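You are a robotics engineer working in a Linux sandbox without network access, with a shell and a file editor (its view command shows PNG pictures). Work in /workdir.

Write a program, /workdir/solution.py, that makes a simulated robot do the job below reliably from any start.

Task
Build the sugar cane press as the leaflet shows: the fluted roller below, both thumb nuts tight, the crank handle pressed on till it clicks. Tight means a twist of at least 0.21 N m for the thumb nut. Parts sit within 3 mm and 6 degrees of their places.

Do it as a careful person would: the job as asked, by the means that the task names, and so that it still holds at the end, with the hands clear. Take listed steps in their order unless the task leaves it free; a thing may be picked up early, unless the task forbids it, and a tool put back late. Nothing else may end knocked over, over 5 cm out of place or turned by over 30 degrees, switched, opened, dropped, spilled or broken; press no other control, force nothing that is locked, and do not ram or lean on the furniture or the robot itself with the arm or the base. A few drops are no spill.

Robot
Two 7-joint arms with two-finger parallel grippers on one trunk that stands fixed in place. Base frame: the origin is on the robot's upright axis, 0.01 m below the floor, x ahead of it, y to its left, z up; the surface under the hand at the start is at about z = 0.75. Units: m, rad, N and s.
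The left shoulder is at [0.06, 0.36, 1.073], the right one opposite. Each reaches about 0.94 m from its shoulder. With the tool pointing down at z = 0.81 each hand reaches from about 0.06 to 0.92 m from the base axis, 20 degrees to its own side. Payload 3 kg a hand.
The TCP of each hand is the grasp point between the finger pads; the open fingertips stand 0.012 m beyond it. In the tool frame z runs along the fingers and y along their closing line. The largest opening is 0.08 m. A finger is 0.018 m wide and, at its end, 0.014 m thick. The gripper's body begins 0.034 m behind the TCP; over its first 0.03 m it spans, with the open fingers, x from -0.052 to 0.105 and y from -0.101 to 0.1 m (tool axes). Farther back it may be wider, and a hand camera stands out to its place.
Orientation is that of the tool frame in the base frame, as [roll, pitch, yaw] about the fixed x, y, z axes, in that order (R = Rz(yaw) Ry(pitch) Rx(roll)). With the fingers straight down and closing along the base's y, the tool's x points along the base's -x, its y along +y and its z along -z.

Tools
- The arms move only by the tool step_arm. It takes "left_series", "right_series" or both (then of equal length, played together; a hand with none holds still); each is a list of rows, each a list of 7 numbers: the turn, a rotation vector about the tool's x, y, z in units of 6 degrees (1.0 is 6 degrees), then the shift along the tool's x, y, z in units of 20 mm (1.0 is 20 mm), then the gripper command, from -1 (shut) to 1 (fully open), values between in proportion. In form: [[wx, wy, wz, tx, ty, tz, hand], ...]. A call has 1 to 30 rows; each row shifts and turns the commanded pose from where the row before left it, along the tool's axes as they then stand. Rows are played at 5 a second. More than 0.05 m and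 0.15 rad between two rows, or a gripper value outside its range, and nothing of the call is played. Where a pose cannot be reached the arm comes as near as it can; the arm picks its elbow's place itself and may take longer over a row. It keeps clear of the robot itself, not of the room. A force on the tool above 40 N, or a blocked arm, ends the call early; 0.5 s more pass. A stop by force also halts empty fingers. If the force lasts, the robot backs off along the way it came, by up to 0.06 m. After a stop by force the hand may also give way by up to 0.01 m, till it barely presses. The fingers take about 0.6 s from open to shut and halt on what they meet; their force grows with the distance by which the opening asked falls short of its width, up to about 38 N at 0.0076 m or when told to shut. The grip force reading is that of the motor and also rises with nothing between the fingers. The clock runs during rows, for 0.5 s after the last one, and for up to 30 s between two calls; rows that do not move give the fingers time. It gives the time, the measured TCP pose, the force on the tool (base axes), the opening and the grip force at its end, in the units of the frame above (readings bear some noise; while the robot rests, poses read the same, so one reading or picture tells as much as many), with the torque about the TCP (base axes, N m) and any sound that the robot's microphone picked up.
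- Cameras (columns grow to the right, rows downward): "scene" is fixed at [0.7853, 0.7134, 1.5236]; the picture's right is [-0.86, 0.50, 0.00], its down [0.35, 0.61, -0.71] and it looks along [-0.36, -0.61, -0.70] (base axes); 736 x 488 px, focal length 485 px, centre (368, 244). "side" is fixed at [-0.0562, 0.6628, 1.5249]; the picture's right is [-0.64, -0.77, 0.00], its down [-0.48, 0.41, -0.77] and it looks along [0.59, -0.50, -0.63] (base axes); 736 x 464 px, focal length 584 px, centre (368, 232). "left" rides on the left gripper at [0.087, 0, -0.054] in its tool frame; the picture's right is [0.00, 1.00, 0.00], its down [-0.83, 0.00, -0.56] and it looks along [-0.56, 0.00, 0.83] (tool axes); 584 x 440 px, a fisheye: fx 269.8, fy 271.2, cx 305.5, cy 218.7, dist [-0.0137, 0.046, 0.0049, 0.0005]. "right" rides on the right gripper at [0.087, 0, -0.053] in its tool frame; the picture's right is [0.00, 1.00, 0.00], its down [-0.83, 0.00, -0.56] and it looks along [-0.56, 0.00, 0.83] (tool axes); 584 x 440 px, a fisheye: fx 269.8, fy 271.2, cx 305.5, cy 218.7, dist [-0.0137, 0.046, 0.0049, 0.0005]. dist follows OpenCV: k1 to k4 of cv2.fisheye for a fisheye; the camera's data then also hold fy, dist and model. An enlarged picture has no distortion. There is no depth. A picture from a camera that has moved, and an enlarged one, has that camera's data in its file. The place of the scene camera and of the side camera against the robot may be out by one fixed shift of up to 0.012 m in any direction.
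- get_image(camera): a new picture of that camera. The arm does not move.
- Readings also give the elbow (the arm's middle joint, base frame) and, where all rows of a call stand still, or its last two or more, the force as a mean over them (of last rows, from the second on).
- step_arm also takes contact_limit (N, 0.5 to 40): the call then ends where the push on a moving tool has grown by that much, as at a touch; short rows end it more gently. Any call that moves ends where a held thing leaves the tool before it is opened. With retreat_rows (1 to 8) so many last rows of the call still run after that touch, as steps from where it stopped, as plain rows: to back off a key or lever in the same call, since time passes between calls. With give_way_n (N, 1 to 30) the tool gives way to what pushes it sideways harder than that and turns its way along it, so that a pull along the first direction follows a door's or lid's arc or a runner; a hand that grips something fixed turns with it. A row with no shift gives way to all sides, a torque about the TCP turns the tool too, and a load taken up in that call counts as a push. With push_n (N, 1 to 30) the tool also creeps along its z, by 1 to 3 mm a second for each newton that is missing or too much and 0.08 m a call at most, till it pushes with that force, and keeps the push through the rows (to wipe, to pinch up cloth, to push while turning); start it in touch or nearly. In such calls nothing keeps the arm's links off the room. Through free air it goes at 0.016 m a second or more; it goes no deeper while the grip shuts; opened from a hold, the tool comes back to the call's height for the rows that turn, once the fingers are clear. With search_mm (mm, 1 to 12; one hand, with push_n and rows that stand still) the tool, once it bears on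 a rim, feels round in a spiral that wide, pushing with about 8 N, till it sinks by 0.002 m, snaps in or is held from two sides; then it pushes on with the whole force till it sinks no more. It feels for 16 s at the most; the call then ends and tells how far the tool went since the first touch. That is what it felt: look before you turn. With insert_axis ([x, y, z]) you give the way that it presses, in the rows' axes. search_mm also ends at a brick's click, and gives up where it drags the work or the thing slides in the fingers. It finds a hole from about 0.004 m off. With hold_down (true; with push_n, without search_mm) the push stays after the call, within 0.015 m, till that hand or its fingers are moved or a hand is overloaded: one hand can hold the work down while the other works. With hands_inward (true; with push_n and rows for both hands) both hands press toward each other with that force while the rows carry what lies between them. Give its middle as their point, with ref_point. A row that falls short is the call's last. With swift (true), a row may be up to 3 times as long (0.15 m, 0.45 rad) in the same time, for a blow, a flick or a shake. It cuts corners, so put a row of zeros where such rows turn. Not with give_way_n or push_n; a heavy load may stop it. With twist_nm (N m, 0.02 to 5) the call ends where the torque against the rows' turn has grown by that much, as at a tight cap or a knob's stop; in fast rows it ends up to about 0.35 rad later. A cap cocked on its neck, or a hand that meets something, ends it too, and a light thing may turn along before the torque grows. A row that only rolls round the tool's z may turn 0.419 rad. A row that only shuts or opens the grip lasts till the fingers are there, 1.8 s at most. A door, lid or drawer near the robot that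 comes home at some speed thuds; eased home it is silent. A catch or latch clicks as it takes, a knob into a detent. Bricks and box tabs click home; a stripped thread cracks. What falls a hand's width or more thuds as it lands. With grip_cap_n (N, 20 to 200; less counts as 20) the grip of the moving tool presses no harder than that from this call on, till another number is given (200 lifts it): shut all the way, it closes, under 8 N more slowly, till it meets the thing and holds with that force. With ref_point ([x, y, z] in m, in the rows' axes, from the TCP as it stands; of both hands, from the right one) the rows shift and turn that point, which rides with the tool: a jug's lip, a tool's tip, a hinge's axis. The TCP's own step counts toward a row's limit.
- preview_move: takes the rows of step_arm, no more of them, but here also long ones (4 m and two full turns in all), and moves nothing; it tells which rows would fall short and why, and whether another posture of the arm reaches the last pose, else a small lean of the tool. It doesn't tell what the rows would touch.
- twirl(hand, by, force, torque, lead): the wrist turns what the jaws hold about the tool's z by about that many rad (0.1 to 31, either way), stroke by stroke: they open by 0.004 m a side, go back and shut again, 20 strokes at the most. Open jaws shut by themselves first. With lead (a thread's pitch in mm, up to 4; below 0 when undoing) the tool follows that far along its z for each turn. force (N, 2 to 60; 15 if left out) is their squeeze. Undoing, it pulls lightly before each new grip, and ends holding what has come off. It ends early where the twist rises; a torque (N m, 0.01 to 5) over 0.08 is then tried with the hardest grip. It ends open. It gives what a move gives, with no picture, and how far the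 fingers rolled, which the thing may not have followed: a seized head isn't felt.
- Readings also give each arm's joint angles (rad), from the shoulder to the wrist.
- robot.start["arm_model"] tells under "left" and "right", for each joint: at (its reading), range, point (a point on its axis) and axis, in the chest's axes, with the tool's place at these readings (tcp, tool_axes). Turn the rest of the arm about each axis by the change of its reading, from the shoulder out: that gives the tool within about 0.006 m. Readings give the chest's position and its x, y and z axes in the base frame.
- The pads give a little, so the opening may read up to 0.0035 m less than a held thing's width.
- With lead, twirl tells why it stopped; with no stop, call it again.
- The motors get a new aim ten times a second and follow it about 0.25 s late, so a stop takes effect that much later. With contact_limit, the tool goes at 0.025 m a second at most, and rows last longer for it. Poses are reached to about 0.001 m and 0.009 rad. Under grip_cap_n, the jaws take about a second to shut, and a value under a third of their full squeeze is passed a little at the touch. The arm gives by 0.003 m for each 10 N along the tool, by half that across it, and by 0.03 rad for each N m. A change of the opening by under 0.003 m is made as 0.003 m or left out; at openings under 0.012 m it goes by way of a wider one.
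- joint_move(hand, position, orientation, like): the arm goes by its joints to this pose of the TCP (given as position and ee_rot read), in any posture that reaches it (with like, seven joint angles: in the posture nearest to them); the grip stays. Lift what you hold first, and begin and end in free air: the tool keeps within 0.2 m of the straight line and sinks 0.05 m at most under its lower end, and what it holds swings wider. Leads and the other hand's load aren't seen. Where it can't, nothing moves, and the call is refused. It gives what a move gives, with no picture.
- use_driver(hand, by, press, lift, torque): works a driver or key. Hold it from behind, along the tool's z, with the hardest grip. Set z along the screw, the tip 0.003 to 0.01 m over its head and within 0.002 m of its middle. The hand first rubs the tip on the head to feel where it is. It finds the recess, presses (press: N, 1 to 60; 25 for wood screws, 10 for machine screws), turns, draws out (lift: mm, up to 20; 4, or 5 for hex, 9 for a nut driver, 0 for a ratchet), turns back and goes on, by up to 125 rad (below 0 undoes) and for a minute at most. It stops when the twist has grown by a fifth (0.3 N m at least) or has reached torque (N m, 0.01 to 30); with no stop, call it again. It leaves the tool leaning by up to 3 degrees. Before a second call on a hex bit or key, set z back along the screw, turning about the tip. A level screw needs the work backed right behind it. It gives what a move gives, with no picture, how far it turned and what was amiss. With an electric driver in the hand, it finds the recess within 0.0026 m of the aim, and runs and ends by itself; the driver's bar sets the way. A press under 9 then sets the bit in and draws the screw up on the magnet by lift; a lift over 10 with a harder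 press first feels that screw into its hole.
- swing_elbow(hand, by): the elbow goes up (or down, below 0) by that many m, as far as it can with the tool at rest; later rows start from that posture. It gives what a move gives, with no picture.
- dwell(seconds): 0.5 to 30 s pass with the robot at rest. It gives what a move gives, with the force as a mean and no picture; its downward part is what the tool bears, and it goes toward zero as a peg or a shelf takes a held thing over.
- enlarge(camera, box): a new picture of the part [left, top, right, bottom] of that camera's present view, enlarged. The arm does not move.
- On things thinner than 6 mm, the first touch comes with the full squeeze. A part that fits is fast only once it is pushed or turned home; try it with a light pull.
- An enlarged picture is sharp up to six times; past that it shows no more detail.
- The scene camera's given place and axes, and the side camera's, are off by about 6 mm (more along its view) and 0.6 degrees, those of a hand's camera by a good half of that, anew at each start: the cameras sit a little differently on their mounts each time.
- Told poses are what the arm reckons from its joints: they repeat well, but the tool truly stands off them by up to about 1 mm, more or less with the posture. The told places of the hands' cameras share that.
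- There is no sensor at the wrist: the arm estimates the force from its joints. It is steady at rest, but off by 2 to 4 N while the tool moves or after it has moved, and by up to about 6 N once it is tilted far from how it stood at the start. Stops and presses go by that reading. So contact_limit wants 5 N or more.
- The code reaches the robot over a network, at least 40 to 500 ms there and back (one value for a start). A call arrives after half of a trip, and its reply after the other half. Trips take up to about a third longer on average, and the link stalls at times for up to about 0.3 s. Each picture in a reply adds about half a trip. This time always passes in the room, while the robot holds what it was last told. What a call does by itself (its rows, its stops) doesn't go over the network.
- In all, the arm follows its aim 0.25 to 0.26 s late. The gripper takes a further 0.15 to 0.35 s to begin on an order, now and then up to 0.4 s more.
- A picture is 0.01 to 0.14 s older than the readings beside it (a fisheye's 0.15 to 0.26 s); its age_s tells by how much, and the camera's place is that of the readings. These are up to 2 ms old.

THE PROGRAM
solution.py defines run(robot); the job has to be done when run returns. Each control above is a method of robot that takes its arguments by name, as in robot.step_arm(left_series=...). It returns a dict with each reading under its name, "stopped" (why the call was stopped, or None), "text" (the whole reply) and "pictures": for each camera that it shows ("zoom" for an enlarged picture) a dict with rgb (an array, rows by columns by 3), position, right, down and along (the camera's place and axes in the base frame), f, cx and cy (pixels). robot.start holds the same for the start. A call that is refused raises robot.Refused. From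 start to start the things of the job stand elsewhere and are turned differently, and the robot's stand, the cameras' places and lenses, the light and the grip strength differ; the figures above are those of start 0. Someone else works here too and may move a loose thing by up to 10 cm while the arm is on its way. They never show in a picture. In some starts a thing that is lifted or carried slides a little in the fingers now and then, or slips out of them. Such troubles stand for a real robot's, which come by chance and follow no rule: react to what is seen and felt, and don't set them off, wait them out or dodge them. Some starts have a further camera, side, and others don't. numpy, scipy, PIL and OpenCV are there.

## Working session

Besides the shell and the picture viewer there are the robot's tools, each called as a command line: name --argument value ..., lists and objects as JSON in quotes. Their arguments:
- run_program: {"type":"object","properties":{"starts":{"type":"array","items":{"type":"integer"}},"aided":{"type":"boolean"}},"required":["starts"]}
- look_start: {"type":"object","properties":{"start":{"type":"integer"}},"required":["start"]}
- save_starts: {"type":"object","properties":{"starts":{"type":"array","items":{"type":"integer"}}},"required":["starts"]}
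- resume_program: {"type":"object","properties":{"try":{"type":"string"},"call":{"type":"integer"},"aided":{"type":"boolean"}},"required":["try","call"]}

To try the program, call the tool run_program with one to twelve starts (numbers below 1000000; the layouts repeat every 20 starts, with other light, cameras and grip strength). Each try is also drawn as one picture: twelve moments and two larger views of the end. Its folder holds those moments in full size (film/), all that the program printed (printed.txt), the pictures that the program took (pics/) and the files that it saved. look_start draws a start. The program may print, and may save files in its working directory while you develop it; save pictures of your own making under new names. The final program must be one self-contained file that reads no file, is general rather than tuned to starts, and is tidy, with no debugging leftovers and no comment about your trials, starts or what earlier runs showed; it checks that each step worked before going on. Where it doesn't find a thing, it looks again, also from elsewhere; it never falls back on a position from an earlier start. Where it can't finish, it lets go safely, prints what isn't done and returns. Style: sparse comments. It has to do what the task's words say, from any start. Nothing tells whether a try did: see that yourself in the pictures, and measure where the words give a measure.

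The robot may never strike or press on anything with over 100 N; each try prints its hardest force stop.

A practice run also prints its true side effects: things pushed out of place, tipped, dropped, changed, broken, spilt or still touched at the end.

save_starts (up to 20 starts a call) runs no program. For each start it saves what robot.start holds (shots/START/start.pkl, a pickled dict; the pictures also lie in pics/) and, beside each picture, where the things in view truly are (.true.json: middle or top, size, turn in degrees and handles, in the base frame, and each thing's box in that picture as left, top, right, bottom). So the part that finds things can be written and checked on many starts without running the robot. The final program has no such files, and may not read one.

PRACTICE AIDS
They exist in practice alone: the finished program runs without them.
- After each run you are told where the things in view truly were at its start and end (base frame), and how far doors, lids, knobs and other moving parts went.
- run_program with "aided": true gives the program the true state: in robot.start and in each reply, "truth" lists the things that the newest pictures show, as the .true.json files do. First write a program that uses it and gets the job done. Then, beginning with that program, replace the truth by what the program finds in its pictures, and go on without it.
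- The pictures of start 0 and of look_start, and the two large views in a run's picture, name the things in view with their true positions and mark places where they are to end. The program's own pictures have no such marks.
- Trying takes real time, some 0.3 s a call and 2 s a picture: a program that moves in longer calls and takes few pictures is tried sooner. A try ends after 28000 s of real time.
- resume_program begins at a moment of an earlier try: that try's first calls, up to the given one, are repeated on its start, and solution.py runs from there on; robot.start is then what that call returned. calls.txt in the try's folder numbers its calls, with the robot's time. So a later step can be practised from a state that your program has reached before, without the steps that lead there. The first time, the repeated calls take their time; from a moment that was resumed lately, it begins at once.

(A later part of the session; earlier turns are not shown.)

```bash
cd /workdir && cat src/e_task.py
```

```text
# ---------------------------------------------------------------- the job

HEADROOM = 0.024


@dataclasses.dataclass(eq=False)
class Transfer:
    """An arm takes a part, turned by its symmetry S, to its seat, to the table, or onward to the other hand.

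    back: from where it is brought up to the goal. away: the way it is lifted. held: its pose in the tool's axes.
    """
    arm: Arm
    hold: Hold
    goal: np.ndarray
    back: np.ndarray
    cost: float
    stopover: bool = False
    onward: object = None
    part: Thing = None
    S: np.ndarray = None
    away: np.ndarray = None
    opening: float = None
    margin: float = None
    held: np.ndarray = None

    @property
    def grasp(self):
        return self.part.T @ self.S @ self.hold.G

    @property
    def holding(self):
        return self.hold.fits(self.arm.width)

    @property
    def load(self):
        return carry(self.held, self.part.model.point[::5])

    @property
    def T(self):
        return self.arm.T @ self.held


class Terrain:
    """How high things reach over each spot of the table, with their outlines widened by a margin."""
    CELL = 4 * MM

    def __init__(self, frame, things, margin):
        self.to_cells = np.diag([1 / self.CELL, 1 / self.CELL, 1, 1]) @ shift(0.7, 0.7) @ inv(frame)
        patches, height = [], np.zeros((400, 300), np.float32)
        for thing in things:
            for shell in thing.model.shells:
                points = carry(self.to_cells @ thing.T, shell)
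                for top in np.arange(points[:, 2].max(), 0, -0.02):
                    patches.append((top, points[points[:, 2] > top - 0.02, :2]))
        for top, points in sorted(patches, key=lambda patch: patch[0]):
            cv2.fillConvexPoly(height, cv2.convexHull(points.round().astype(np.int32)), float(top))
        size = 2 * round(margin / self.CELL) + 1
        self.height = cv2.dilate(height, cv2.getStructuringElement(cv2.MORPH_ELLIPSE, (size, size)))

    def headroom(self, points):
        cells = carry(self.to_cells, points)
        u, v = (np.clip(cells[..., k].round().astype(int), 0, self.height.shape[1 - k] - 1) for k in (0, 1))
        return cells[..., 2] - self.height[v, u]

    def least_headroom(self, poses, points):
        return np.array([self.headroom(carry(T, points)).min() for T in poses])


class Bench:
    """What is known of the table, and the moves over it."""

    def __init__(self, robot):
        state = dict(robot.start)
        self.arms = [Arm(robot, name, state) for name in ("right", "left")]
        self.table, self.frame, self.leaflet, self.carried = 0.75, None, None, None
        self.fixed, self.built, self.loose, self.missed, self.shunned = [], [], [], [], []

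    def things(self, without=None):
        return [thing for thing in self.fixed + self.built + self.loose if thing is not without]

    def terrain(self, margin, without=None):
        return Terrain(self.frame.T, self.things(without), margin)

    def clearance(self, points, without=None, reach=0.008):
        reach = min(reach, points[:, 2].min() - self.table + 0.002)
        for thing in self.things(without):
            reach = thing.distance(points, reach)
        return reach

    def hand_clearance(self, T, width, part):
        return self.clearance(carry(T, np.vstack([HAND_BODY, finger_points(width)])), part)

    def spares_forearm(self, arm, poses):
        return self.clearance(np.vstack(arm.postures(poses)[2]), reach=0.07) > FOREARM_RADIUS + 0.01

    def release_room(self, T, width, part, most_short):
        """The hand's clearance on its way down to T, and how far short of T it has to stop for that."""
        for short in np.arange(0, most_short + MM / 2, MM):
            room = self.hand_clearance(shift(z=short) @ T, width, part)
            if room >= 2 * MM:
                break
        above = (self.hand_clearance(shift(z=short + z) @ T, width, part) for z in np.arange(0.01, 0.1, 0.015))
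        return min(room, *above), short

    def park(self, arm):
        middle = self.frame.T[1, 3] if self.frame else 0.0
        y = np.clip(middle - 0.42, -0.56, -0.4) if arm.name == "right" else 0.56
        goal = shift(0.35, y, self.table + 0.56) @ DOWN
        if apart(arm.T, goal)[0] > 0.03:
            with contextlib.suppress(Setback):
                arm.rise(self.table + 0.35)
            if arm.T[2, 3] < self.table + 0.25:
                arm.move(*self.route(arm, arm.T, pose(0.4 * offset(arm.T, goal)[:3]) @ arm.T))
            arm.swing(goal)

    def make_way(self, arm):
        self.park(next(other for other in self.arms if other is not arm))

    def route(self, arm, start, goal, load=None):
        """Up, across at the least height that clears everything, and down."""
        points = np.vstack([HAND_BODY[::4], finger_points(0.08)[::2], finger_points(0)[::2]])
        if load is not None:
            points = np.vstack([points, load])
        near = apart(start, goal)[0] < 0.08 and apart(start, goal)[1] < 0.3
        floor = max(T[2, 3] - carry(T, points)[:, 2].min() for T in (start, goal)) + (0.03 if near else 0.07)
        for height in self.table + floor + np.arange(0, 0.3, 0.02):
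            a, b = (shift(z=max(0, height - T[2, 3])) @ T for T in (start, goal))
            poses = [a, *arm.course([b], 0.025, 0.2, a, eased=False)]
            swept = np.vstack([carry(T, points) for T in poses])
            if self.clearance(swept, reach=0.02) >= 0.02 and self.spares_forearm(arm, poses):
                break
        return [a, b, goal]

    def travel(self, arm, goal):
        self.make_way(arm)
        arm.move(*self.route(arm, arm.T, goal))

    def on_press(self, point):
        return (np.abs(carry(inv(self.frame.T), point)) < FRAME.point.max(0))[:2].all()

    def on_bench(self, xs, ys):
        return carry(self.frame.T, [(x, y, 0) for x in xs for y in ys])

    def low_routes(self, transfer, goal):
        """Ways with one bend, first those that keep the load lowest over free table and away from its edge."""
        arm, start, load = transfer.arm, transfer.arm.T, transfer.load[::3]
        tight, terrain, broad = map(self.terrain, (0.004, 0.016, FOREARM_RADIUS))
        points = np.vstack([HAND_BODY[::5], finger_points(transfer.hold.width)[::3], load])
        a, b = arm.split(start), arm.split(goal)
        places = [a + t * (b - a) for t in (0.2, 0.5, 0.8)]
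        places += list(self.on_bench((-0.16, -0.1, 0, 0.12), np.arange(-0.3, 0.31, 0.075)))
        bends = [arm.join(np.r_[place[:2], self.table + 0.1, (a + share * (b - a))[3:]])
                 for place in places for share in (0, 0.5, 1)]
        routes = []
        for bend, strain in zip(bends, arm.postures(bends)[1]):
            if strain < 1.5:
                poses = np.array([start, *arm.course([bend, goal], 0.016, 0.12, eased=False)])
                headroom = np.r_[tight.least_headroom(poses[:2], points), terrain.least_headroom(poses[2:], points)]
                poses[:, 2, 3] = maximum_filter1d(poses[:, 2, 3] - headroom + HEADROOM, 3)
                middles = (poses @ transfer.held @ np.r_[transfer.part.model.middle, 1])[:, :3]
                drop = middles[:, 2] - self.table
                to_edge = carry(inv(self.frame.T), middles)[:, 0] - BENCH_TOP[0, 0]
                risk = drop + 0.1 * (terrain.headroom(middles) < drop - MM) + np.maximum(0.04 + drop - to_edge, 0)
                steps = np.linalg.norm(np.diff(middles, axis=0), axis=1).clip(0.016)
                routes.append((steps @ (risk[1:] + risk[:-1]) + 0.02 * strain, poses))
        routes = sorted(routes, key=lambda route: route[0])[:12]
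        for k, (risk, poses) in enumerate(routes):
            lift = np.maximum(FOREARM_RADIUS + 0.02 - broad.headroom(arm.postures(poses)[2]).min(1), 0)
            poses[:, 2, 3] = np.maximum(poses[:, 2, 3], maximum_filter1d((poses[:, 2, 3] + lift) * (lift > 0), 3))
            routes[k] = risk + 0.032 * lift.sum(), [*poses, goal]
        return [route for _, route in sorted(routes, key=lambda route: route[0])]

    def bring(self, transfer, goal):
        """Carries the held part to the goal."""
        arm, goal = transfer.arm, goal @ inv(transfer.held)
        for route in self.low_routes(transfer, goal)[::3]:
            if arm.reaches([*route[:-2:len(route) // 24 + 1], *route[-2:]]):
                note("  carry", len(route), [int((T[2, 3] - self.table) / MM) for T in route[::3]])  #dev
                chaos(transfer, route)  #dev
                return arm.move(*route, stride=0.03, eased=False)
        note("  carry high")  #dev
        return arm.move(*self.route(arm, arm.T, goal, transfer.load), stride=0.025)

    def go_look(self, target, distance, slant=0, turn=0, arms=None, screens=()):
        """Brings a camera to see the target past the screens, from about that side. Gives its arm, or None."""
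        choices, ring = [], target + np.c_[arc(0, 0, 0.025, end=300, step=60), np.zeros(6)]
        for arm in arms or self.arms:
            ways = list(itertools.product(range(-90, 91, 15), range(-24, 49, 8)))
            poses = [arm.aim(target, distance, arm.azimuth(target) + t * DEG, s * DEG) for t, s in ways]
            costs = arm.postures(poses)[1] + np.abs(np.subtract(ways, (turn, slant))) @ [0.02, 0.05]
            for k, screen in itertools.product(np.flatnonzero(costs < 5), screens):
                costs[k] += 3 * screen.hides(ring, (poses[k] @ arm.camera)[:3, 3]).mean()
            choices += [(cost + np.linalg.norm(arm.T[:3, 3] - target), arm, T) for cost, T in zip(costs, poses)]
        tried = 0
        for cost, arm, T in sorted(choices, key=lambda choice: choice[0]):
            if np.isinf(cost) or tried == 6:
                break
            if self.hand_clearance(T, 0.08, None) >= 0.008 and self.spares_forearm(arm, [T]):
                tried += 1
                self.make_way(arm)
                if arm.reaches(self.route(arm, arm.T, T)):
                    self.travel(arm, T)
                    return arm
        return None

    def overviews(self, spots, arms, slant=0):
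        found = (self.go_look(np.array([x, y, self.table]), 0.46, slant, 0, arms) for x, y in spots)
        return [arm.view() for arm in found if arm]

    def close_ups(self, target, distance, radius=None):
        views, arms = [], None
        for slant, turn in ((0, 0), (24, 45), (24, -45)):
            arm = self.go_look(target, distance, slant, turn, arms, [self.frame])
            if arm:
                views, arms = views + [arm.view([target], radius) if radius else arm.view()], [arm]
        return views

    def find_frame(self):
        for spot in ((0.55, -0.1), (0.72, -0.2), (0.45, -0.35), (0.55, 0.15), (0.55, 0.4)):
            views = self.overviews([spot], self.arms[:1] if spot[1] < 0 else self.arms[1:])
            self.frame = find_frame(views, self.table) if views else None
            if self.frame:
                self.fixed = [self.frame]
                return
        raise Setback("the press frame wasn't found")

    def calibrate(self, arm):
        views = []
        for turn, slant in ((0, 5), (-60, 35), (0, 45), (60, 35), (30, 20), (-30, 20), (0, -10)):
            if self.go_look(carry(self.frame.T, [0, 0, 0.075]), 0.36, slant, turn, [arm]):
                views.append(arm.view(self.frame.points(20), 0.015))
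                arm.frame = calibrate(self.frame.T, views, arm.mount) if len(views) >= 4 else None
                if arm.frame is not None:
                    backward = np.argmax([fit(FRAME, arm.frame @ S, views, ANCHORED, 0.002)[1] for S in HALF_TURN])
                    self.frame.T, self.table = levelled(arm.frame @ HALF_TURN[backward]), arm.frame[2, 3]
                    if not backward:
                        note("calibrated", arm.name, show(arm.frame), arm.mount / MM)  #dev
                        return views
        raise Setback(f"the {arm.name} camera's views of the frame don't agree")

    def tour(self, arm, spread=1.0, slant=0):
        """Views of this arm's half of the table."""
        across = np.repeat((-0.04, -0.3) if arm.name == "right" else (0.18, 0.42), 2)
        spots = carry(self.frame.T, spread * np.c_[(-0.12, 0.12, 0.12, -0.12), across, np.zeros(4)])
        return self.overviews(spots[:, :2], [arm], slant)

    def survey(self):
        self.loose = []
        self.find_frame()
        close, views = [], []
        for arm in self.arms:
            close += self.calibrate(arm)
            views += self.tour(arm)
        self.leaflet = find_leaflet(views + close, self.frame.T)
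        self.fixed += [self.leaflet, Thing(SURROUNDINGS, self.frame.T)]
        close.clear()
        for part in find_parts(views, self.frame.T, [self.frame, self.leaflet]):
            self.adopt(part)
        self.fixed += [Thing(part.kind.rest, part.T) for part in self.loose if part.kind.rest]
        for kind in ORDER:
            for _ in kind.seats[len(self.at_hand(kind)):]:
                with contextlib.suppress(Setback):
                    self.search(kind, views=views)

    def screens(self, without=None):
        return [thing for thing in [self.frame, *self.built, *self.loose] if thing is not without]

    def at_hand(self, kind):
        return [part for part in self.loose if part.kind is kind and part.score > SURE]

    def adopt(self, part):
        """Adds a part to the loose ones, in place of those that were seen less clearly."""
        note("  found", part.kind.name, show(inv(self.frame.T) @ part.T), round(part.score, 2))  #dev
        self.loose = [other for other in self.loose if other.score > SURE or not part.overlaps(other)] + [part]
        alike = clearest(other for other in self.loose if other.kind is part.kind)
        for extra in alike[len(part.kind.seats) - sum(other.kind is part.kind for other in self.built):]:
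            self.loose.remove(extra)

    def misses(self, part):
        """How often such a part was sought in vain at that place."""
        return sum(part.kind is other.kind and part.overlaps(other) for other in self.missed)

    def review(self, views):
        """Follows the leaflet and the loose parts that the views show. Gives the parts that are no longer there."""
        self.leaflet.T = match_leaflet(views, self.leaflet.T, grid(x=(0.04, 0.002), rz=(10 * DEG, DEG / 2)), 2, 500)
        gone = []
        for part in self.loose:
            near = best_views(part.model, part.T, views, self.screens(part), 0.8)
            seen = self.sighting(part, near, 0.009) if near else part
            if seen.score > max(SURE, part.score - 0.2):
                part.T, part.score = seen.T, seen.score
            elif near:
                note("  gone", part.kind.name, round(seen.score, 2))  #dev
                part.score = min(seen.score, SURE)
                gone.append(part)
        return gone

    def spot(self, kind, views, lifts=(0.004,), guess=None):
        """The likeliest part of this kind that isn't known yet."""
        known = [thing for thing in self.things()
< truncated lines 301-629 >
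...art] + self.stopovers(part, endings[part]), -3 * MM) for part in parts]

    def fetch(self, kind, seat):
        """Picks up a part so that it can go into the seat, taking a new grip on the way where needed."""
        for _ in range(7):
            if not self.at_hand(kind):
                self.search(kind)
            parts = self.at_hand(kind)
            parts = [part for part in parts if self.on_press(part.middle)] or parts
            transfer = next(filter(None, map(self.first_in_reach, self.plans(parts, seat))), None)
            self.shunned = [(transfer.arm, transfer.grasp)] if transfer else []
            if not transfer:
                dump(self, 100 + DEV["calls"])  #dev
                raise self.lose(parts[0], "can't be taken as it seems to lie")
            self.pick(transfer)
            if transfer.onward:
                return self.hand_over(transfer)
            if not transfer.stopover:
                return transfer
            self.put_down(transfer, transfer.goal)
        raise Setback(f"no grip takes the {kind.name} to its seat")


class Assembly(Bench):
    def line_up(self, transfer, seat):
        """Sees the held part and the frame in the same pictures. Gives the seat's pose."""
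        arm, points = transfer.arm, carry(transfer.arm.T, transfer.load)
        views = [arm.view(points, 0.02), arm.view(np.vstack([points, self.frame.points(20)]), 0.01)]
        self.see_in_hand(transfer, views)
        part = Thing(transfer.part.model, transfer.T)
        frame, score, _ = fit(FRAME, arm.frame, views, ANCHORED, 0.003, [part, *self.built])
        note("  frame", round(score, 2), offset(arm.frame @ seat, frame @ seat) * UNITS)  #dev
        for v in views: snap("line", v, part, Thing(FRAME, frame))  #dev
        return (frame if score > 0.4 else arm.frame) @ seat

    def way_in(self, transfer):
        """The held part's offsets from its seat on the last of its way. The pan goes in low, like a drawer."""
        arm, kind, home = transfer.arm, transfer.part.kind, transfer.goal @ inv(transfer.held)
        far, near = np.outer(kind.stages, self.way_out(kind))
        if kind is PAN and transfer.hold.G[0, 3] < 0:
            front, points = -0.14 * self.frame.T[:3, 0], np.vstack([HAND_BODY, transfer.load])
            poses = [pose(share * front) @ home for share in np.linspace(0, 1, 8)]
            lift = (HEADROOM - min(*self.terrain(0.016, self.frame).least_headroom(poses, points), 0)) * UP
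            note("  drawer", lift[2] / MM)  #dev
            if arm.reaches([*self.route(arm, arm.T, pose(front + lift) @ home), home]):
                return front + lift, lift, near
        return far, near

    def insert(self, transfer, seat):
        """Lines the held part up and feels it into its guides. Gives the seat's pose."""
        arm, kind = transfer.arm, transfer.part.kind
        way, out, near = self.way_in(transfer), self.way_out(kind), kind.stages[1]
        self.bring(transfer, pose(way[0]) @ arm.frame @ seat)
        points = kind.model.point
        marks = [[0, 0, 0], [0, -0.015, 0]] if kind is CRANK else points[points[:, 2] < 2 * MM][::7]
        goal = self.line_up(transfer, seat)
        arm.settle(pose(way[0]) @ goal @ inv(transfer.held), carry(transfer.held, marks), 1.2 * MM, out)
        for leg in np.diff(way, axis=0):
            if arm.feel(pose(leg) @ arm.T, 9):
                arm.move(pose(-0.004 * unit(leg)) @ arm.T)
                if abs(leg @ out) < MM:
                    raise Setback(f"the {kind.name} was stopped on its way in")
            note("  leg", show(inv(goal) @ transfer.T), arm.force)  #dev
        for aside in (0, 0, -0.8 * MM, 0.8 * MM):
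            goal = self.line_up(transfer, seat)
            tool = pose(aside * unit(np.cross(arm.T[:3, 1], out))) @ goal @ inv(transfer.held)
            home = self.frame.T @ seat @ inv(transfer.held)
            room, short = self.release_room(home, transfer.hold.loose, None, kind.short)
            if room < 0:
                raise Setback(f"the {kind.name} has shifted too far in the hand")
            arm.settle(pose(near * out) @ tool, carry(transfer.held, marks), kind.play, out)
            note("  settled", show(inv(goal) @ transfer.T), arm.force)  #dev
            end = pose(((short or -3 * MM) - (transfer.T - goal)[:3, 3] @ out) * out) @ arm.T
            for _ in range(3):
                arm.feel(end, 8)
                gap = (transfer.T - goal)[:3, 3] @ out
                note("  lowered", show(inv(goal) @ transfer.T), arm.force, "wanted", round(short / MM))  #dev
                if gap < (kind.short if kind is NUT else short) + 2.5 * MM or gap > near - 9 * MM:
                    break
            if gap < kind.short + 2.5 * MM:
                return goal
            arm.move(pose((near - gap) * out) @ arm.T)
        raise Setback(f"the {kind.name} doesn't go in")

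    def click_on(self, transfer, goal):
        """Presses the crank on till it snaps, then draws it back so that the roller sits midway."""
        arm, out = transfer.arm, self.way_out(CRANK)
        for force in (12, 19, 25, 30):
            reply = arm.play([arm.T] * 12, push_n=force, insert_axis=[*map(float, -out @ arm.T[:3, :3])])
            note("  pushed", force, show(inv(goal) @ transfer.T), arm.force)  #dev
            if clicked(reply):
                for _ in range(10):
                    depth, push = (goal - transfer.T)[:3, 3] @ out, arm.force @ out
                    if depth > 0.6 * MM and push > -3:
                        arm.play([pose((depth + max(push - 3, 0) * 0.3 * MM) * out) @ arm.T], pause=2)
                        note("  drawn back", show(inv(goal) @ transfer.T), arm.force)  #dev
                return
        raise Setback("the crank handle didn't click")

    def seating(self, arm, part, seat):
        """The part's pose and that of its seat, seen from above."""
        arm.opening = 0.08
        arm.rise(max(arm.T[2, 3] + 0.002, self.table + 0.21))
        home, screens = arm.frame @ seat, self.screens(part)
        views = [arm.view(carry(home, part.model.point[::5]), 0.025)]
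        home = fit(FRAME, arm.frame, views, ANCHORED / 2, 0.003, [Thing(part.model, home), *screens[1:]])[0] @ seat
        T, score, _ = fit(part.model, home, views, RESTING, 0.003, screens)
        steps, spread, doubt = grid(z=(0.015, MM)), GUIDED, 0.05
        if not part.kind.short:
            steps, spread, doubt = grid(y=(0.012, 0.0015), z=(0.015, 0.0015), rx=(4 * DEG, 2 * DEG)), GRIPPED, 0.17
        high = sweep(part.model, shift(z=0.018) @ home, views, steps @ in_axes(home[:3, :3]).T, MM, screens)
        high, rival, _ = fit(part.model, high, views, spread, 0.002, screens)
        note("  seated", round(score, 2), show(inv(home) @ T), "high", round(rival, 2), show(inv(home) @ high))  #dev
        T = high if rival > score + doubt else T
        snap("seat", views[0], Thing(part.model, T))  #dev
        if max(score, rival) < 0.4:
            raise Setback(f"the {part.kind.name} isn't in its seat", part)
        return T, home

    def reach_for(self, poses, width, part=None):
        """Takes the hand that best reaches one of the tool poses to 5 cm above it. Gives the arm and the pose."""
        choices = [(strain + 0.3 * np.linalg.norm(offset(arm.T, T)[:3]), arm, T)
                   for arm in self.arms for strain, T in zip(arm.postures(poses)[1], poses) if np.isfinite(strain)]
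        for _, arm, T in sorted(choices, key=lambda choice: choice[0]):
            if self.release_room(T, width, part, 0)[0] >= 2 * MM:
                self.make_way(arm)
                T = arm.frame @ inv(self.frame.T) @ T
                if arm.reaches(self.route(arm, arm.T, T)):
                    arm.opening = width
                    self.travel(arm, shift(z=0.05) @ T)
                    return arm, T
        raise Setback("neither hand reaches the press")

    def press_home(self, part):
        """Pushes a part that has caught in its guides down with the fingertips. Gives the arm."""
        _, half_length, top = part.model.point.max(0)
        poses = [part.T @ shift(z=top + 0.016) @ S @ DOWN for S in HALF_TURN]
        arm, T = self.reach_for(poses, max(2 * half_length - 0.04, 0), part)
        arm.feel(shift(z=-0.006) @ T, 15)
        note("  pressed", offset(T, arm.T) * UNITS, arm.force)  #dev
        arm.move(shift(z=0.05) @ T)
        return arm

    def tighten(self, nut, seat):
        """Runs the nut down and turns on till it resists with well over the twist asked for."""
        poses = [self.frame.T @ seat @ shift(z=0.016) @ rz(yaw * DEG) @ DOWN for yaw in range(0, 360, 30)]
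        arm, T = self.reach_for(poses, 0.04, nut)
        seen, home = self.seating(arm, nut, seat)
        T = pose(home[:3, 3] + 0.0145 * UP, T[:3, :3])
        arm.opening = 0.04
        arm.move(shift(z=0.032) @ T)
        arm.settle(shift(z=0.032) @ T, [[0, 0, 0]], 0.3 * MM)
        arm.feel(shift(z=max((seen - home)[2, 3], 0) - 0.0315) @ arm.T, 9)

        def resists(angle, squeeze, torque):
            reply = arm.call("twirl", hand=arm.name, by=angle, force=squeeze, torque=torque, lead=1.0)
            note("  twirl", torque, reply.get("fingers rolled"), reply.get("strokes"), (arm.T - home)[:3, 3] / MM, arm.force)  #dev
            return "twist" in str(reply["stopped"])

        for _ in range(4):
            if resists(14, 20, 0.25):
                break
            arm.move(shift(z=(arm.T - T)[2, 3]) @ T)
        for torque in (0.36, 0.3, 0.25):
            arm.move(T)
            tight = resists(1.5, 60, torque)
            if tight:
                break
        arm.move(shift(z=0.05) @ arm.T)
        if not tight or apart(*self.seating(arm, nut, seat))[0] > 2.5 * MM:
            raise Setback("the thumb nut isn't tight")

    def hang(self, crank, seat):
        """Brings the crank's handle straight down between the closing fingers."""
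        hub = self.frame.T @ seat
        crank.T = hub @ ry(90 * DEG)
        poses = [hub @ shift(0, -0.055, -0.047) @ rz(90 * DEG) @ ry(-tilt * DEG) @ DOWN for tilt in (22, 30, 38)]
        poses += [hub @ shift(0, -0.06, -0.047) @ rz(-90 * DEG) @ ry(tilt * DEG) @ DOWN for tilt in (38, 45)]
        arm, T = self.reach_for(poses, 0.08)
        arm.feel(T, 9)
        for opening in (0.06, 0.042, 0.025, 0.04):
            arm.grip(opening)
            note("  hang", arm.width, arm.force, offset(T, arm.T) * UNITS)  #dev
        arm.opening = 0.08
        arm.move(arm.T @ shift(z=-0.06))
        views = [arm.view(crank.points(5), 0.025)]
        steps = grid(y=(0.003, MM), ry=(40 * DEG, 2 * DEG)) @ in_axes(self.frame.T[:3, :3]).T
        T = sweep(crank.model, crank.T, views, steps, 0.002, self.screens(crank), crank.T[:3, 3])
        T, score, _ = fit(crank.model, T, views, HINGED, 0.003, self.screens(crank), self.frame.T[:3, :3])
        note("  hung", round(score, 2), offset(crank.T, T) * UNITS)  #dev
        snap("hang", views[0], Thing(crank.model, T))  #dev
        if score < 0.35 or apart(crank.T, T)[1] > 5 * DEG:
            raise Setback("the crank handle doesn't hang straight down")

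    def place(self, kind, seat):
        """Takes a loose part of this kind and puts it into the seat."""
        transfer = self.fetch(kind, seat)
        part = Thing(kind.model, transfer.goal, kind)
        try:
            goal = self.insert(transfer, inv(self.frame.T) @ transfer.goal)
            if kind is CRANK:
                self.click_on(transfer, goal)
        except Setback:
            over_seat = np.linalg.norm((transfer.T - transfer.goal)[:2, 3]) < 0.01
            if transfer.holding or kind is CRANK or not over_seat:
                raise
        self.let_go(transfer.arm, 0.06 if kind is CRANK else transfer.hold.loose)
        if kind is not CRANK:
            seen, home = self.seating(transfer.arm, part, seat)
            if kind in (TALL, SHORT, PLATE) and 2 * MM < (seen - home)[2, 3] < kind.short + 4 * MM:
                seen, home = self.seating(self.press_home(part), part, seat)
            distance, angle = apart(seen, home)
            if distance > (9 if kind is NUT else 2.3) * MM or angle > 4 * DEG:
                part.T = seen
                self.loose.append(part)
                raise Setback(f"the {kind.name} sits {distance / MM:.1f} mm off")
        return part

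    def recover(self, lost):
        """Puts back what is held, clears the hands and finds what was lost."""
        transfer = self.carried
        if transfer and transfer.holding:
            self.put_back(transfer)
        elif transfer:
            lost, self.carried = Thing(transfer.part.model, transfer.T, transfer.part.kind), None
        for arm in self.arms:
            with contextlib.suppress(Setback):
                arm.rise(self.table + 0.25)
                arm.opening = 0.08
            if not lost:
                self.park(arm)
        if lost:
            self.search(lost.kind, lost.middle)

    def persist(self, step, *arguments):
        for tries_left in range(7, -1, -1):
            try:
                if self.carried:
                    raise Setback("a hand isn't free")
                return step(*arguments)
            except Setback as setback:
                note("SETBACK", setback)  #dev
                if DEV.get("drops") is not None and DROPS and tries_left < 4: raise  #dev
                if not tries_left:
                    raise
                print(f"Trying again: {setback}.")
                with contextlib.suppress(Setback):
                    self.recover(setback.lost)

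    def install(self, kind, seat):
        part = self.persist(self.place, kind, seat)
        self.built.append(part)
        if kind in (NUT, CRANK):
            self.persist(self.tighten if kind is NUT else self.hang, part, seat)

    def stand_clear(self):
        """Sets down what is held, on the spot if need be, and takes both hands away."""
        transfer = self.carried
        if transfer and transfer.holding:
            with contextlib.suppress(Setback):
                self.put_back(transfer)
        if self.carried and transfer.holding:
            with contextlib.suppress(Setback):
                transfer.arm.feel(shift(z=self.table - transfer.arm.T[2, 3]) @ transfer.arm.T, 7)
                self.let_go(transfer.arm, transfer.opening)
        for arm in self.arms:
            with contextlib.suppress(Setback):
                self.park(arm)


def clicked(reply):
    return any(word in str(reply.get("heard")) for word in ("snap", "click"))


def run(robot):
    job = Assembly(robot)
    steps = [(kind, seat) for kind in ORDER for seat in kind.seats]
    try:
        job.persist(job.survey)
        while steps:
            job.install(*steps[0])
            del steps[0]
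    except Exception as trouble:
        print(f"Giving up: {trouble}.")
    job.stand_clear()
    print(f"Not done: {', '.join(kind.name for kind, _ in steps)}." if steps else "The press is built.")
```

```bash
cd /workdir && sed -n 298,632p src/e_task.py
```

```text
    def spot(self, kind, views, lifts=(0.004,), guess=None):
        """The likeliest part of this kind that isn't known yet."""
        known = [thing for thing in self.things()
                 if thing.model is not SURROUNDINGS and (not thing.kind or thing.score > SURE)]
        found = find_tumbled(kind, views, self.frame.T, known, lifts)
        for part in found:
            part.score -= 0.08 * self.misses(part) + 0.12 * bool(guess and not part.overlaps(guess))
        return max(found, key=lambda part: part.score, default=Thing(kind.model, None, kind, 0))

    def lookouts(self, place, views):
        """Sets of views, each with the heights at which to seek: near the place, on the press, all over the table."""
        if views:
            yield views, [0.004]
        if place is not None:
            yield self.close_ups(np.r_[place[:2], self.table + 0.02], 0.4), [0.004]
            if np.linalg.norm((place - self.frame.middle)[:2]) < 0.15:
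                yield self.close_ups(self.frame.middle, 0.36), np.arange(0.01, 0.18, 0.026)
        for way, arm in itertools.product(((1, 0), (1.3, 16), (0.7, -16)), self.arms):
            yield self.tour(arm, *way), [0.004]

    def search(self, kind, place=None, views=None):
        """Finds a part in any pose, looks at it closely, and follows up what it has pushed aside."""
        count = len(self.at_hand(kind))
        if place is None:
            place = next((part.middle for part in self.loose if part.kind is kind and part.score <= SURE), None)
        for views, lifts in self.lookouts(place, views):
            self.review(views)
            if len(self.at_hand(kind)) > count:
                return
            guess = self.spot(kind, views, lifts)
            note("  guess", kind.name, round(guess.score, 2), guess.T is not None and show(inv(self.frame.T) @ guess.T))  #dev
            if guess.score > 0.48:
                views = self.close_ups(guess.middle, 0.3, kind.model.radius + 0.075)
                gone, part = self.review(views), self.spot(kind, views, [guess.bottom - self.table], guess)
                if part.score > SURE:
                    for v in views[1:2]: snap("found", v, part)  #dev
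                    self.adopt(part)
                    for moved in (self.spot(other.kind, views) for other in gone):
                        if moved.score > SURE + 0.07:
                            self.adopt(moved)
                    return
                self.missed.append(guess)
        raise Setback(f"no {kind.name} is in sight")

    def effort(self, poses, fair=True):
        """For each arm and tool pose, the cost of working there; infinite where it can't."""
        poses, terrain = np.array(poses), self.terrain(0.07)
        costs = np.full((2, *poses.shape[:-2]), np.inf)
        fair = fair & (poses[..., 2, 2] < -0.55) & (np.abs(poses[..., 2, 1]) < 0.55)
        for cost, arm in zip(costs, self.arms if fair.any() else ()):
            _, strain, forearm = arm.postures(poses[fair])
            for k in np.flatnonzero(np.isfinite(strain) & (terrain.headroom(forearm).min(1) < 0.07)):
                room = self.clearance(forearm[k], reach=0.07)
                strain[k] += 150 * (0.07 - room) if room > FOREARM_RADIUS else np.inf
            lean = np.arccos(-poses[fair][:, 2, 2].clip(-1))
            cost[fair] = 0.4 * (strain + arm.postures(shift(z=0.1) @ poses[fair])[1] + lean)
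        return costs

    def way_out(self, kind):
        return -self.frame.T[:3, 1] if kind is CRANK else UP

    def endings(self, part, seat):
        """The ways of holding a part in its seat."""
        kind = part.kind
        back = kind.stages[0] * self.way_out(kind)
        rolls = (0, 20, -20, 180, 160, 200) if kind is CRANK else (0,)
        goals = [self.frame.T @ seat @ ry(roll * DEG) for roll in rolls]
        costs, found = self.effort([[goal @ hold.G for hold in kind.fitting] for goal in goals]), []
        for g, h in np.argwhere(np.isfinite(costs).any(0)):
            hold = kind.fitting[h]
            room, short = self.release_room(goals[g] @ hold.G, hold.loose, part, kind.short)
            extra = hold.cost + 0.05 * (8 - room / MM) * (short == 0) + 0.03 * short / MM
            found += [Transfer(arm, hold, goals[g], back, cost + extra)
                      for arm, cost in zip(self.arms, costs[:, g, h]) if np.isfinite(cost) and room >= 2 * MM]
        return found

    def free_spots(self, part, count=3):
        spots = self.on_bench(np.arange(-0.16, 0.25, 0.02), np.arange(-0.46, 0.47, 0.02))
        taken = [-self.terrain(margin, part).headroom(spots)
                 for margin in (part.model.radius + 0.025, 0.07, 0.1, 0.13, 0.17)]
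        reach = [np.abs(np.linalg.norm(spots[:, :2] - arm.pivots[0, :2], axis=1) - 0.55) for arm in self.arms]
        distance = np.linalg.norm(spots - part.middle, axis=1)
        costs = 9 * (taken[0] > MM) + sum(taken) + sum(np.maximum(reach, 0.08)) + 0.2 * distance
        for _ in range(count):
            if costs.min() < 9:
                spot = spots[costs.argmin()]
                costs += 9 * (np.linalg.norm(spots - spot, axis=1) < 0.13)
                yield spot

    def stopovers(self, part, endings):
        """Ways of setting the part down on the table, costed by all the new grips that its seat is then away."""
        kind, terrain = part.kind, self.terrain(0.008, part)
        moving = [hold for hold in kind.moving if kind.model.distance(carry(hold.G, HAND_BODY), 4 * MM) >= 4 * MM]
        stops = [pose(spot) @ rz(heading(self.frame.T) + yaw) @ face for spot in self.free_spots(part)
                 for face, period in kind.faces if np.abs(face[2, :3]).max() > 0.99
                 for yaw in np.arange(0, period - 0.01, 30 * DEG)]
        if not (moving and stops and endings):
            return []
        goals = np.array([[T @ S for S in kind.symmetries] for T in stops])

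        def costs(holds):
            """By arm, stop, symmetry and hold."""
            poses = goals[:, :, None] @ [hold.G for hold in holds]
            fair = (poses[..., 2, 2] < -0.55) & (np.abs(poses[..., 2, 1]) < 0.1)
            for h, hold in enumerate(holds):
                points = np.vstack([HAND_BODY[::2], finger_points(hold.wide)])
                fair[fair[..., h], h] = terrain.least_headroom(poses[fair[..., h], h], points) > 0.5 * MM
            return self.effort(poses, fair) + [hold.cost for hold in holds]

        last, grips = costs(kind.fitting).min(2), costs(moving)
        to_go = np.min([last[self.arms.index(way.arm), :, kind.fitting.index(way.hold)] + way.cost
                        for way in endings], 0)
        for _ in range(3):
            onward = (grips.min(2) + to_go[:, None]).min(1, keepdims=True)
            to_go = np.minimum(to_go, (grips.min(2) + onward).min((0, 2)) + 2)
        totals = grips + to_go[:, None, None] + 2
        return [Transfer(arm, hold, goals[n, totals[a, n, :, h].argmin()], 0.03 * UP, totals[a, n, :, h].min(), True)
                for a, arm in enumerate(self.arms) for h, hold in enumerate(moving)
                for n in totals[a, :, :, h].min(1).argsort()[:3] if np.isfinite(totals[a, n, :, h].min())]

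    def handovers(self, part, endings):
        """Ways of raising the part aslant toward the other hand."""
        place = shift(0.52, self.frame.T[1, 3] + 0.27, self.table + 0.2)
        found = []
        for arm, hold in itertools.product(self.arms, part.kind.moving if part.kind is PLATE else ()):
            goal = place @ rx(arm.sign * 45 * DEG) @ rz(arm.sign * 90 * DEG) @ DOWN @ inv(hold.G)
            takings = [dataclasses.replace(way, part=part, S=S, opening=way.hold.wide)
                       for way in endings for S in HALF_TURN if way.arm is not arm and way.hold.G[2, 2] < -0.999]
            for way in takings:
                way.cost += way.arm.postures([goal @ way.S @ way.hold.G])[1][0]
            onward = min(takings, key=lambda way: way.cost, default=None)
            if onward and np.isfinite(onward.cost):
                found.append(Transfer(arm, hold, goal, 0 * UP, onward.cost, onward=onward))
        return found

    def transfers(self, part, endings, margin=2.2 * MM):
        """Ways of picking the part up for one of the endings with this much room round the hand, the best first."""
        holds = list(dict.fromkeys(way.hold for way in endings))
        picks = [[part.T @ S @ hold.G for S in part.kind.symmetries] for hold in holds]
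        costs = self.effort(picks) if holds else None

        def overlap(points):
            return -min(thing.distance(points, 0) for thing in self.things(part) if thing.model is not part.kind.rest)

        @functools.cache
        def approach(h, s):
            """The cost of the tight spots on the way to a grasp, the side to come from, and the opening."""
            T = picks[h][s]
            for n, opening in enumerate((holds[h].wide, holds[h].loose)):
                room = self.hand_clearance(T, opening, None)
                sides = [UP, unit(UP - T[:3, 2]), -T[:3, 2], unit(-T[:3, 2] * (2, 2, 1))] if room >= margin else []
                for k, away in enumerate(sides):
                    way = [self.hand_clearance(pose(d * away) @ T, opening, None) for d in (0.015, 0.035, 0.06, 0.09)]
                    least = min(room, *way)
                    lifted = np.vstack([part.points(4) + d * away for d in np.arange(0.01, 0.095, 0.01)])
                    if least >= margin and min(way[1:]) > 0 and overlap(lifted) < max(overlap(part.points(4)), 0.0015):
                        return 0.1 * (8 - least / MM + k + 6 * n), away, opening
            return None, None, None

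        queue = [(way.cost + cost, False, k, holds.index(way.hold), s) for k, way in enumerate(endings)
                 for s, cost in enumerate(costs[self.arms.index(way.arm), holds.index(way.hold)]) if np.isfinite(cost)]
        heapq.heapify(queue)
        while queue:
            cost, checked, k, h, s = heapq.heappop(queue)
            extra, away, opening = approach(h, s)
            if checked:
                yield dataclasses.replace(endings[k], cost=cost, part=part, S=part.kind.symmetries[s],
                                          away=away, opening=opening, margin=margin, held=inv(holds[h].G))
            elif away is not None:
                heapq.heappush(queue, (cost + extra, True, k, h, s))

    def first_in_reach(self, choices):
        """The cheapest of the transfers that the arms' own preview agrees to."""
        refused = list(self.shunned)
        for transfer in heapq.merge(*choices, key=lambda way: way.cost):
            arm, ends = transfer.arm, (transfer.grasp, transfer.goal @ transfer.hold.G)
            if len(refused) >= 10:
                break
            if any(arm is other and np.less(apart(T, bad), (0.02, 0.3)).all() for other, bad in refused for T in ends):
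                continue
            note("  plan", arm.name, "stop" * transfer.stopover, "cost %.2f" % transfer.cost, "width", transfer.hold.width, *((arm.split(T) * np.r_[UNITS, 1 / DEG]).round() for T in ends))  #dev
            self.make_way(arm)
            near = pose(0.09 * transfer.away) @ ends[0]
            there = [*self.route(arm, arm.T, near), ends[0]]
            onward = [*self.route(arm, near, pose(transfer.back) @ ends[1], transfer.load), ends[1]]
            if arm.reaches(there + onward):
                return transfer
            refused.append((arm, ends[arm.reaches(there)]))
        return None

    def sighting(self, part, views, reach):
        """The part as the views show it within reach of where it lay."""
        steps = grid(x=(reach, 0.0015), y=(reach, 0.0015), rz=(6 * DEG, 2 * DEG))
        T = sweep(part.model, part.T, views, steps, 0.002, self.screens(part))
        spread = ON_TABLE if part.usual or abs(part.bottom - self.table) < MM else STANDING
        return likeness(part.kind, T, views, self.screens(part), part.usual, spread)

    def lose(self, part, why="isn't where it was seen"):
        self.loose.remove(part)
        self.missed.append(part)
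        return Setback(f"the {part.kind.name} {why}", part)

    def pick(self, transfer):
        """Looks at the part from two sides and takes it."""
        arm, part, hold, views = transfer.arm, transfer.part, transfer.hold, []

        def room(*poses):
            return min(self.hand_clearance(T, 0.08, None) for T in poses)

        for first in (True, False):
            T, close = (pose(height * transfer.away) @ transfer.grasp for height in (0.09, 0.055))
            if first:
                arm.opening = 0.08 if room(T) >= 4 * MM else transfer.opening
                sides = [T @ shift(y=y) for y in (0.04, -0.04, 0)]
                cramped = [9 * (room(T @ shift(y=y), T @ shift(y=y / 2)) < 0.008) for y in (0.04, -0.04)]
                self.travel(arm, sides[np.argmin(arm.postures(sides)[1] + [*cramped, 5])])
            else:
                arm.move(*[T, close][:1 + (room(close) >= 4 * MM)], stride=0.02)
            views.append(arm.view(part.points(5), 0.015))
            seen = self.sighting(part, views[-1:], 0.009)
            note("  sighted", round(seen.score, 2), offset(part.T, seen.T) * UNITS)  #dev
            snap("pick", views[-1], seen)  #dev
            if seen.score < max(0.3, (0.48 if first else 0.4) - 0.07 * self.misses(part)):
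                raise self.lose(part)
            views = views[-1:] if np.linalg.norm(seen.middle - part.middle) > 2 * MM else views
            part.T = seen.T
        part.T = fit(part.model, part.T, views, STANDING, 0.002, self.screens(part))[0]
        grasp = transfer.grasp
        if self.hand_clearance(grasp, transfer.opening, part) < transfer.margin - 1.2 * MM:
            raise Setback(f"no room to take the {part.kind.name} this way")
        arm.grip(transfer.opening)
        arm.move(pose(0.04 * transfer.away) @ grasp)
        arm.feel(grasp, 9)
        if apart(arm.T, grasp)[0] < 3.5 * MM:
            arm.grip(0.0)
        note("  gripped", offset(grasp, arm.T) * UNITS, "width %.1f" % (arm.width / MM), arm.read("finger_force"))  #dev
        if not hold.fits(arm.width):
            arm.grip(transfer.opening)
            arm.move(pose(0.09 * transfer.away) @ grasp, stride=0.02)
            raise self.lose(part)
        self.loose.remove(part)
        held = inv(arm.T) @ part.T @ transfer.S
        transfer.held, self.carried = shift(y=-(held @ hold.G)[1, 3]) @ held, transfer
        if transfer.away is not UP:
            arm.move(pose(0.09 * transfer.away) @ arm.T, stride=0.015)

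    def see_in_hand(self, transfer, views):
        """Updates the held part's pose in the hand; it may have slid or swung between the pads."""
        arm, model, screens = transfer.arm, transfer.part.model, self.screens()
        axes = arm.T[:3, :3]
        fits = [fit(model, transfer.T, views, GRIPPED, 0.002, screens, axes)]
        sunk = np.r_[0.005 * unit(axes[2, 1] * axes[:, 1] - UP), 0, 0, 0]
        for steps in (grid(x=(0.003, MM), z=(0.012, MM), ry=(2 * DEG, 2 * DEG)),
                      grid(x=(0.011, MM), z=(0.013, MM), ry=(16 * DEG, 2 * DEG))):
            slid = sweep(model, transfer.T, views, sunk + steps @ in_axes(axes).T, 0.0015, screens, arm.T[:3, 3])
            fits.append(fit(model, slid, views, GRIPPED, 0.002, screens, axes))
        k = np.argmax([score - doubt for (_, score, _), doubt in zip(fits, (0, 0.06, 0.18))])  #dev
        note("  in hand", *(round(f[1], 2) for f in fits), offset(transfer.held, inv(arm.T) @ fits[k][0]) * UNITS, "SLID" * k)  #dev
        T, score, _ = fits[np.argmax([score - doubt for (_, score, _), doubt in zip(fits, (0, 0.06, 0.18))])]
        if score < 0.35:
            for v in views: snap("bad", v, Thing(model, T))  #dev
            raise Setback(f"the {transfer.part.kind.name} isn't seen in the hand")
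        transfer.held = inv(arm.T) @ T

    def let_go(self, arm, opening):
        self.carried = None
        arm.grip(opening)
        arm.move(shift(z=0.05) @ arm.T)

    def put_down(self, transfer, goal):
        arm, part = transfer.arm, transfer.part
        self.bring(transfer, shift(z=0.03) @ goal)
        with contextlib.suppress(Setback):
            self.see_in_hand(transfer, [arm.view(carry(arm.T, transfer.load), 0.02)])
        above = shift(z=0.03) @ goal @ inv(transfer.held)
        if not arm.feel(above, 9) and part.kind is PLATE:
            arm.settle(above, transfer.held[None, :3, 3], 0.4 * MM)
        arm.feel(shift(z=-0.033) @ arm.T, 7)
        note("  put down", offset(goal, transfer.T) * UNITS)  #dev
        part.T, part.usual = goal, part.usual and transfer.away is UP and not transfer.stopover
        self.loose.append(part)
        self.let_go(arm, transfer.opening)

    def put_back(self, transfer):
        """Sets the held part down as it lay: where it lay if it came straight up from there, else on a free spot."""
        part, T = transfer.part, transfer.part.T @ transfer.S
        for spot in self.free_spots(part, 1) if transfer.away is not UP else ():
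            T = pose(spot) @ part.model.standing(pose(turn=T[:3, :3]))
        self.put_down(transfer, T)

    def hand_over(self, giving):
        taking, part = giving.onward, giving.part
        giver, taker = giving.arm, taking.arm
        route = self.route(giver, shift(z=0.12) @ giver.T, giving.goal @ inv(giving.held), giving.load)
        giver.move(*route, stride=0.025)
        self.see_in_hand(giving, [giver.view(carry(giver.T, giving.load), 0.02)])
        T = taker.frame @ inv(giver.frame) @ giving.T @ taking.S
        taker.opening = 0.04
        taker.move(T @ taking.hold.G @ shift(z=-0.12), T @ taking.hold.G @ shift(z=-0.04))
        seen, score, _ = fit(part.model, T, [taker.view(carry(T, part.model.point[::5]), 0.02)], ANCHORED, 0.004,
                             [hand_screen(giver.T, giver.width)])
        note("  handover", round(score, 2), offset(T, seen) * UNITS)  #dev
        T = seen if score > 0.5 else T
        taker.grip(taking.hold.wide)
        if not taker.feel(T @ taking.hold.G, 9):
            taker.grip(0.0)
        note("  taken", taker.width, taker.force, giver.force)  #dev
        if not taking.hold.fits(taker.width):
            taker.grip(taking.hold.wide)
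            taker.move(taker.T @ shift(z=-0.12))
            self.park(taker)
            raise Setback(f"the {part.kind.name} couldn't be handed over")
        taking.held, self.carried = inv(taker.T) @ T, taking
        part.T, taking.S = pose(part.middle, self.frame.T[:3, :3]), UPRIGHT
        giver.grip(giving.opening)
        giver.move(giver.T @ shift(z=-0.02), giver.T @ shift(z=-0.1), stride=0.02)
        self.park(giver)
        above = shift(z=0.08) @ taker.T
        taker.move(above, taker.join(taker.split(above) * [1, 1, 1, 0, 0, 0, 1]), stride=0.025)
        return taking

    def plans(self, parts, seat):
        """Choices of transfers: to the seat, by the other hand, by the table, moving a neighbour, or edging in."""
        endings = {part: self.endings(part, seat) for part in parts}
        yield [self.transfers(part, endings[part]) for part in parts]
        yield [self.transfers(part, self.handovers(part, endings[part])) for part in parts]
        yield [self.transfers(part, self.stopovers(part, endings[part])) for part in parts]
        gaps = {other: other.distance(parts[0].points(5), 0.07) for other in self.loose if other is not parts[0]}
        for other in sorted(gaps, key=gaps.get):
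            if gaps[other] < 0.07:
                yield [self.transfers(other, self.stopovers(other, self.endings(other, other.kind.seats[-1])))]
        yield [self.transfers(part, endings[part] + self.stopovers(part, endings[part]), -3 * MM) for part in parts]

    def fetch(self, kind, seat):
        """Picks up a part so that it can go into the seat, taking a new grip on the way where needed."""
```

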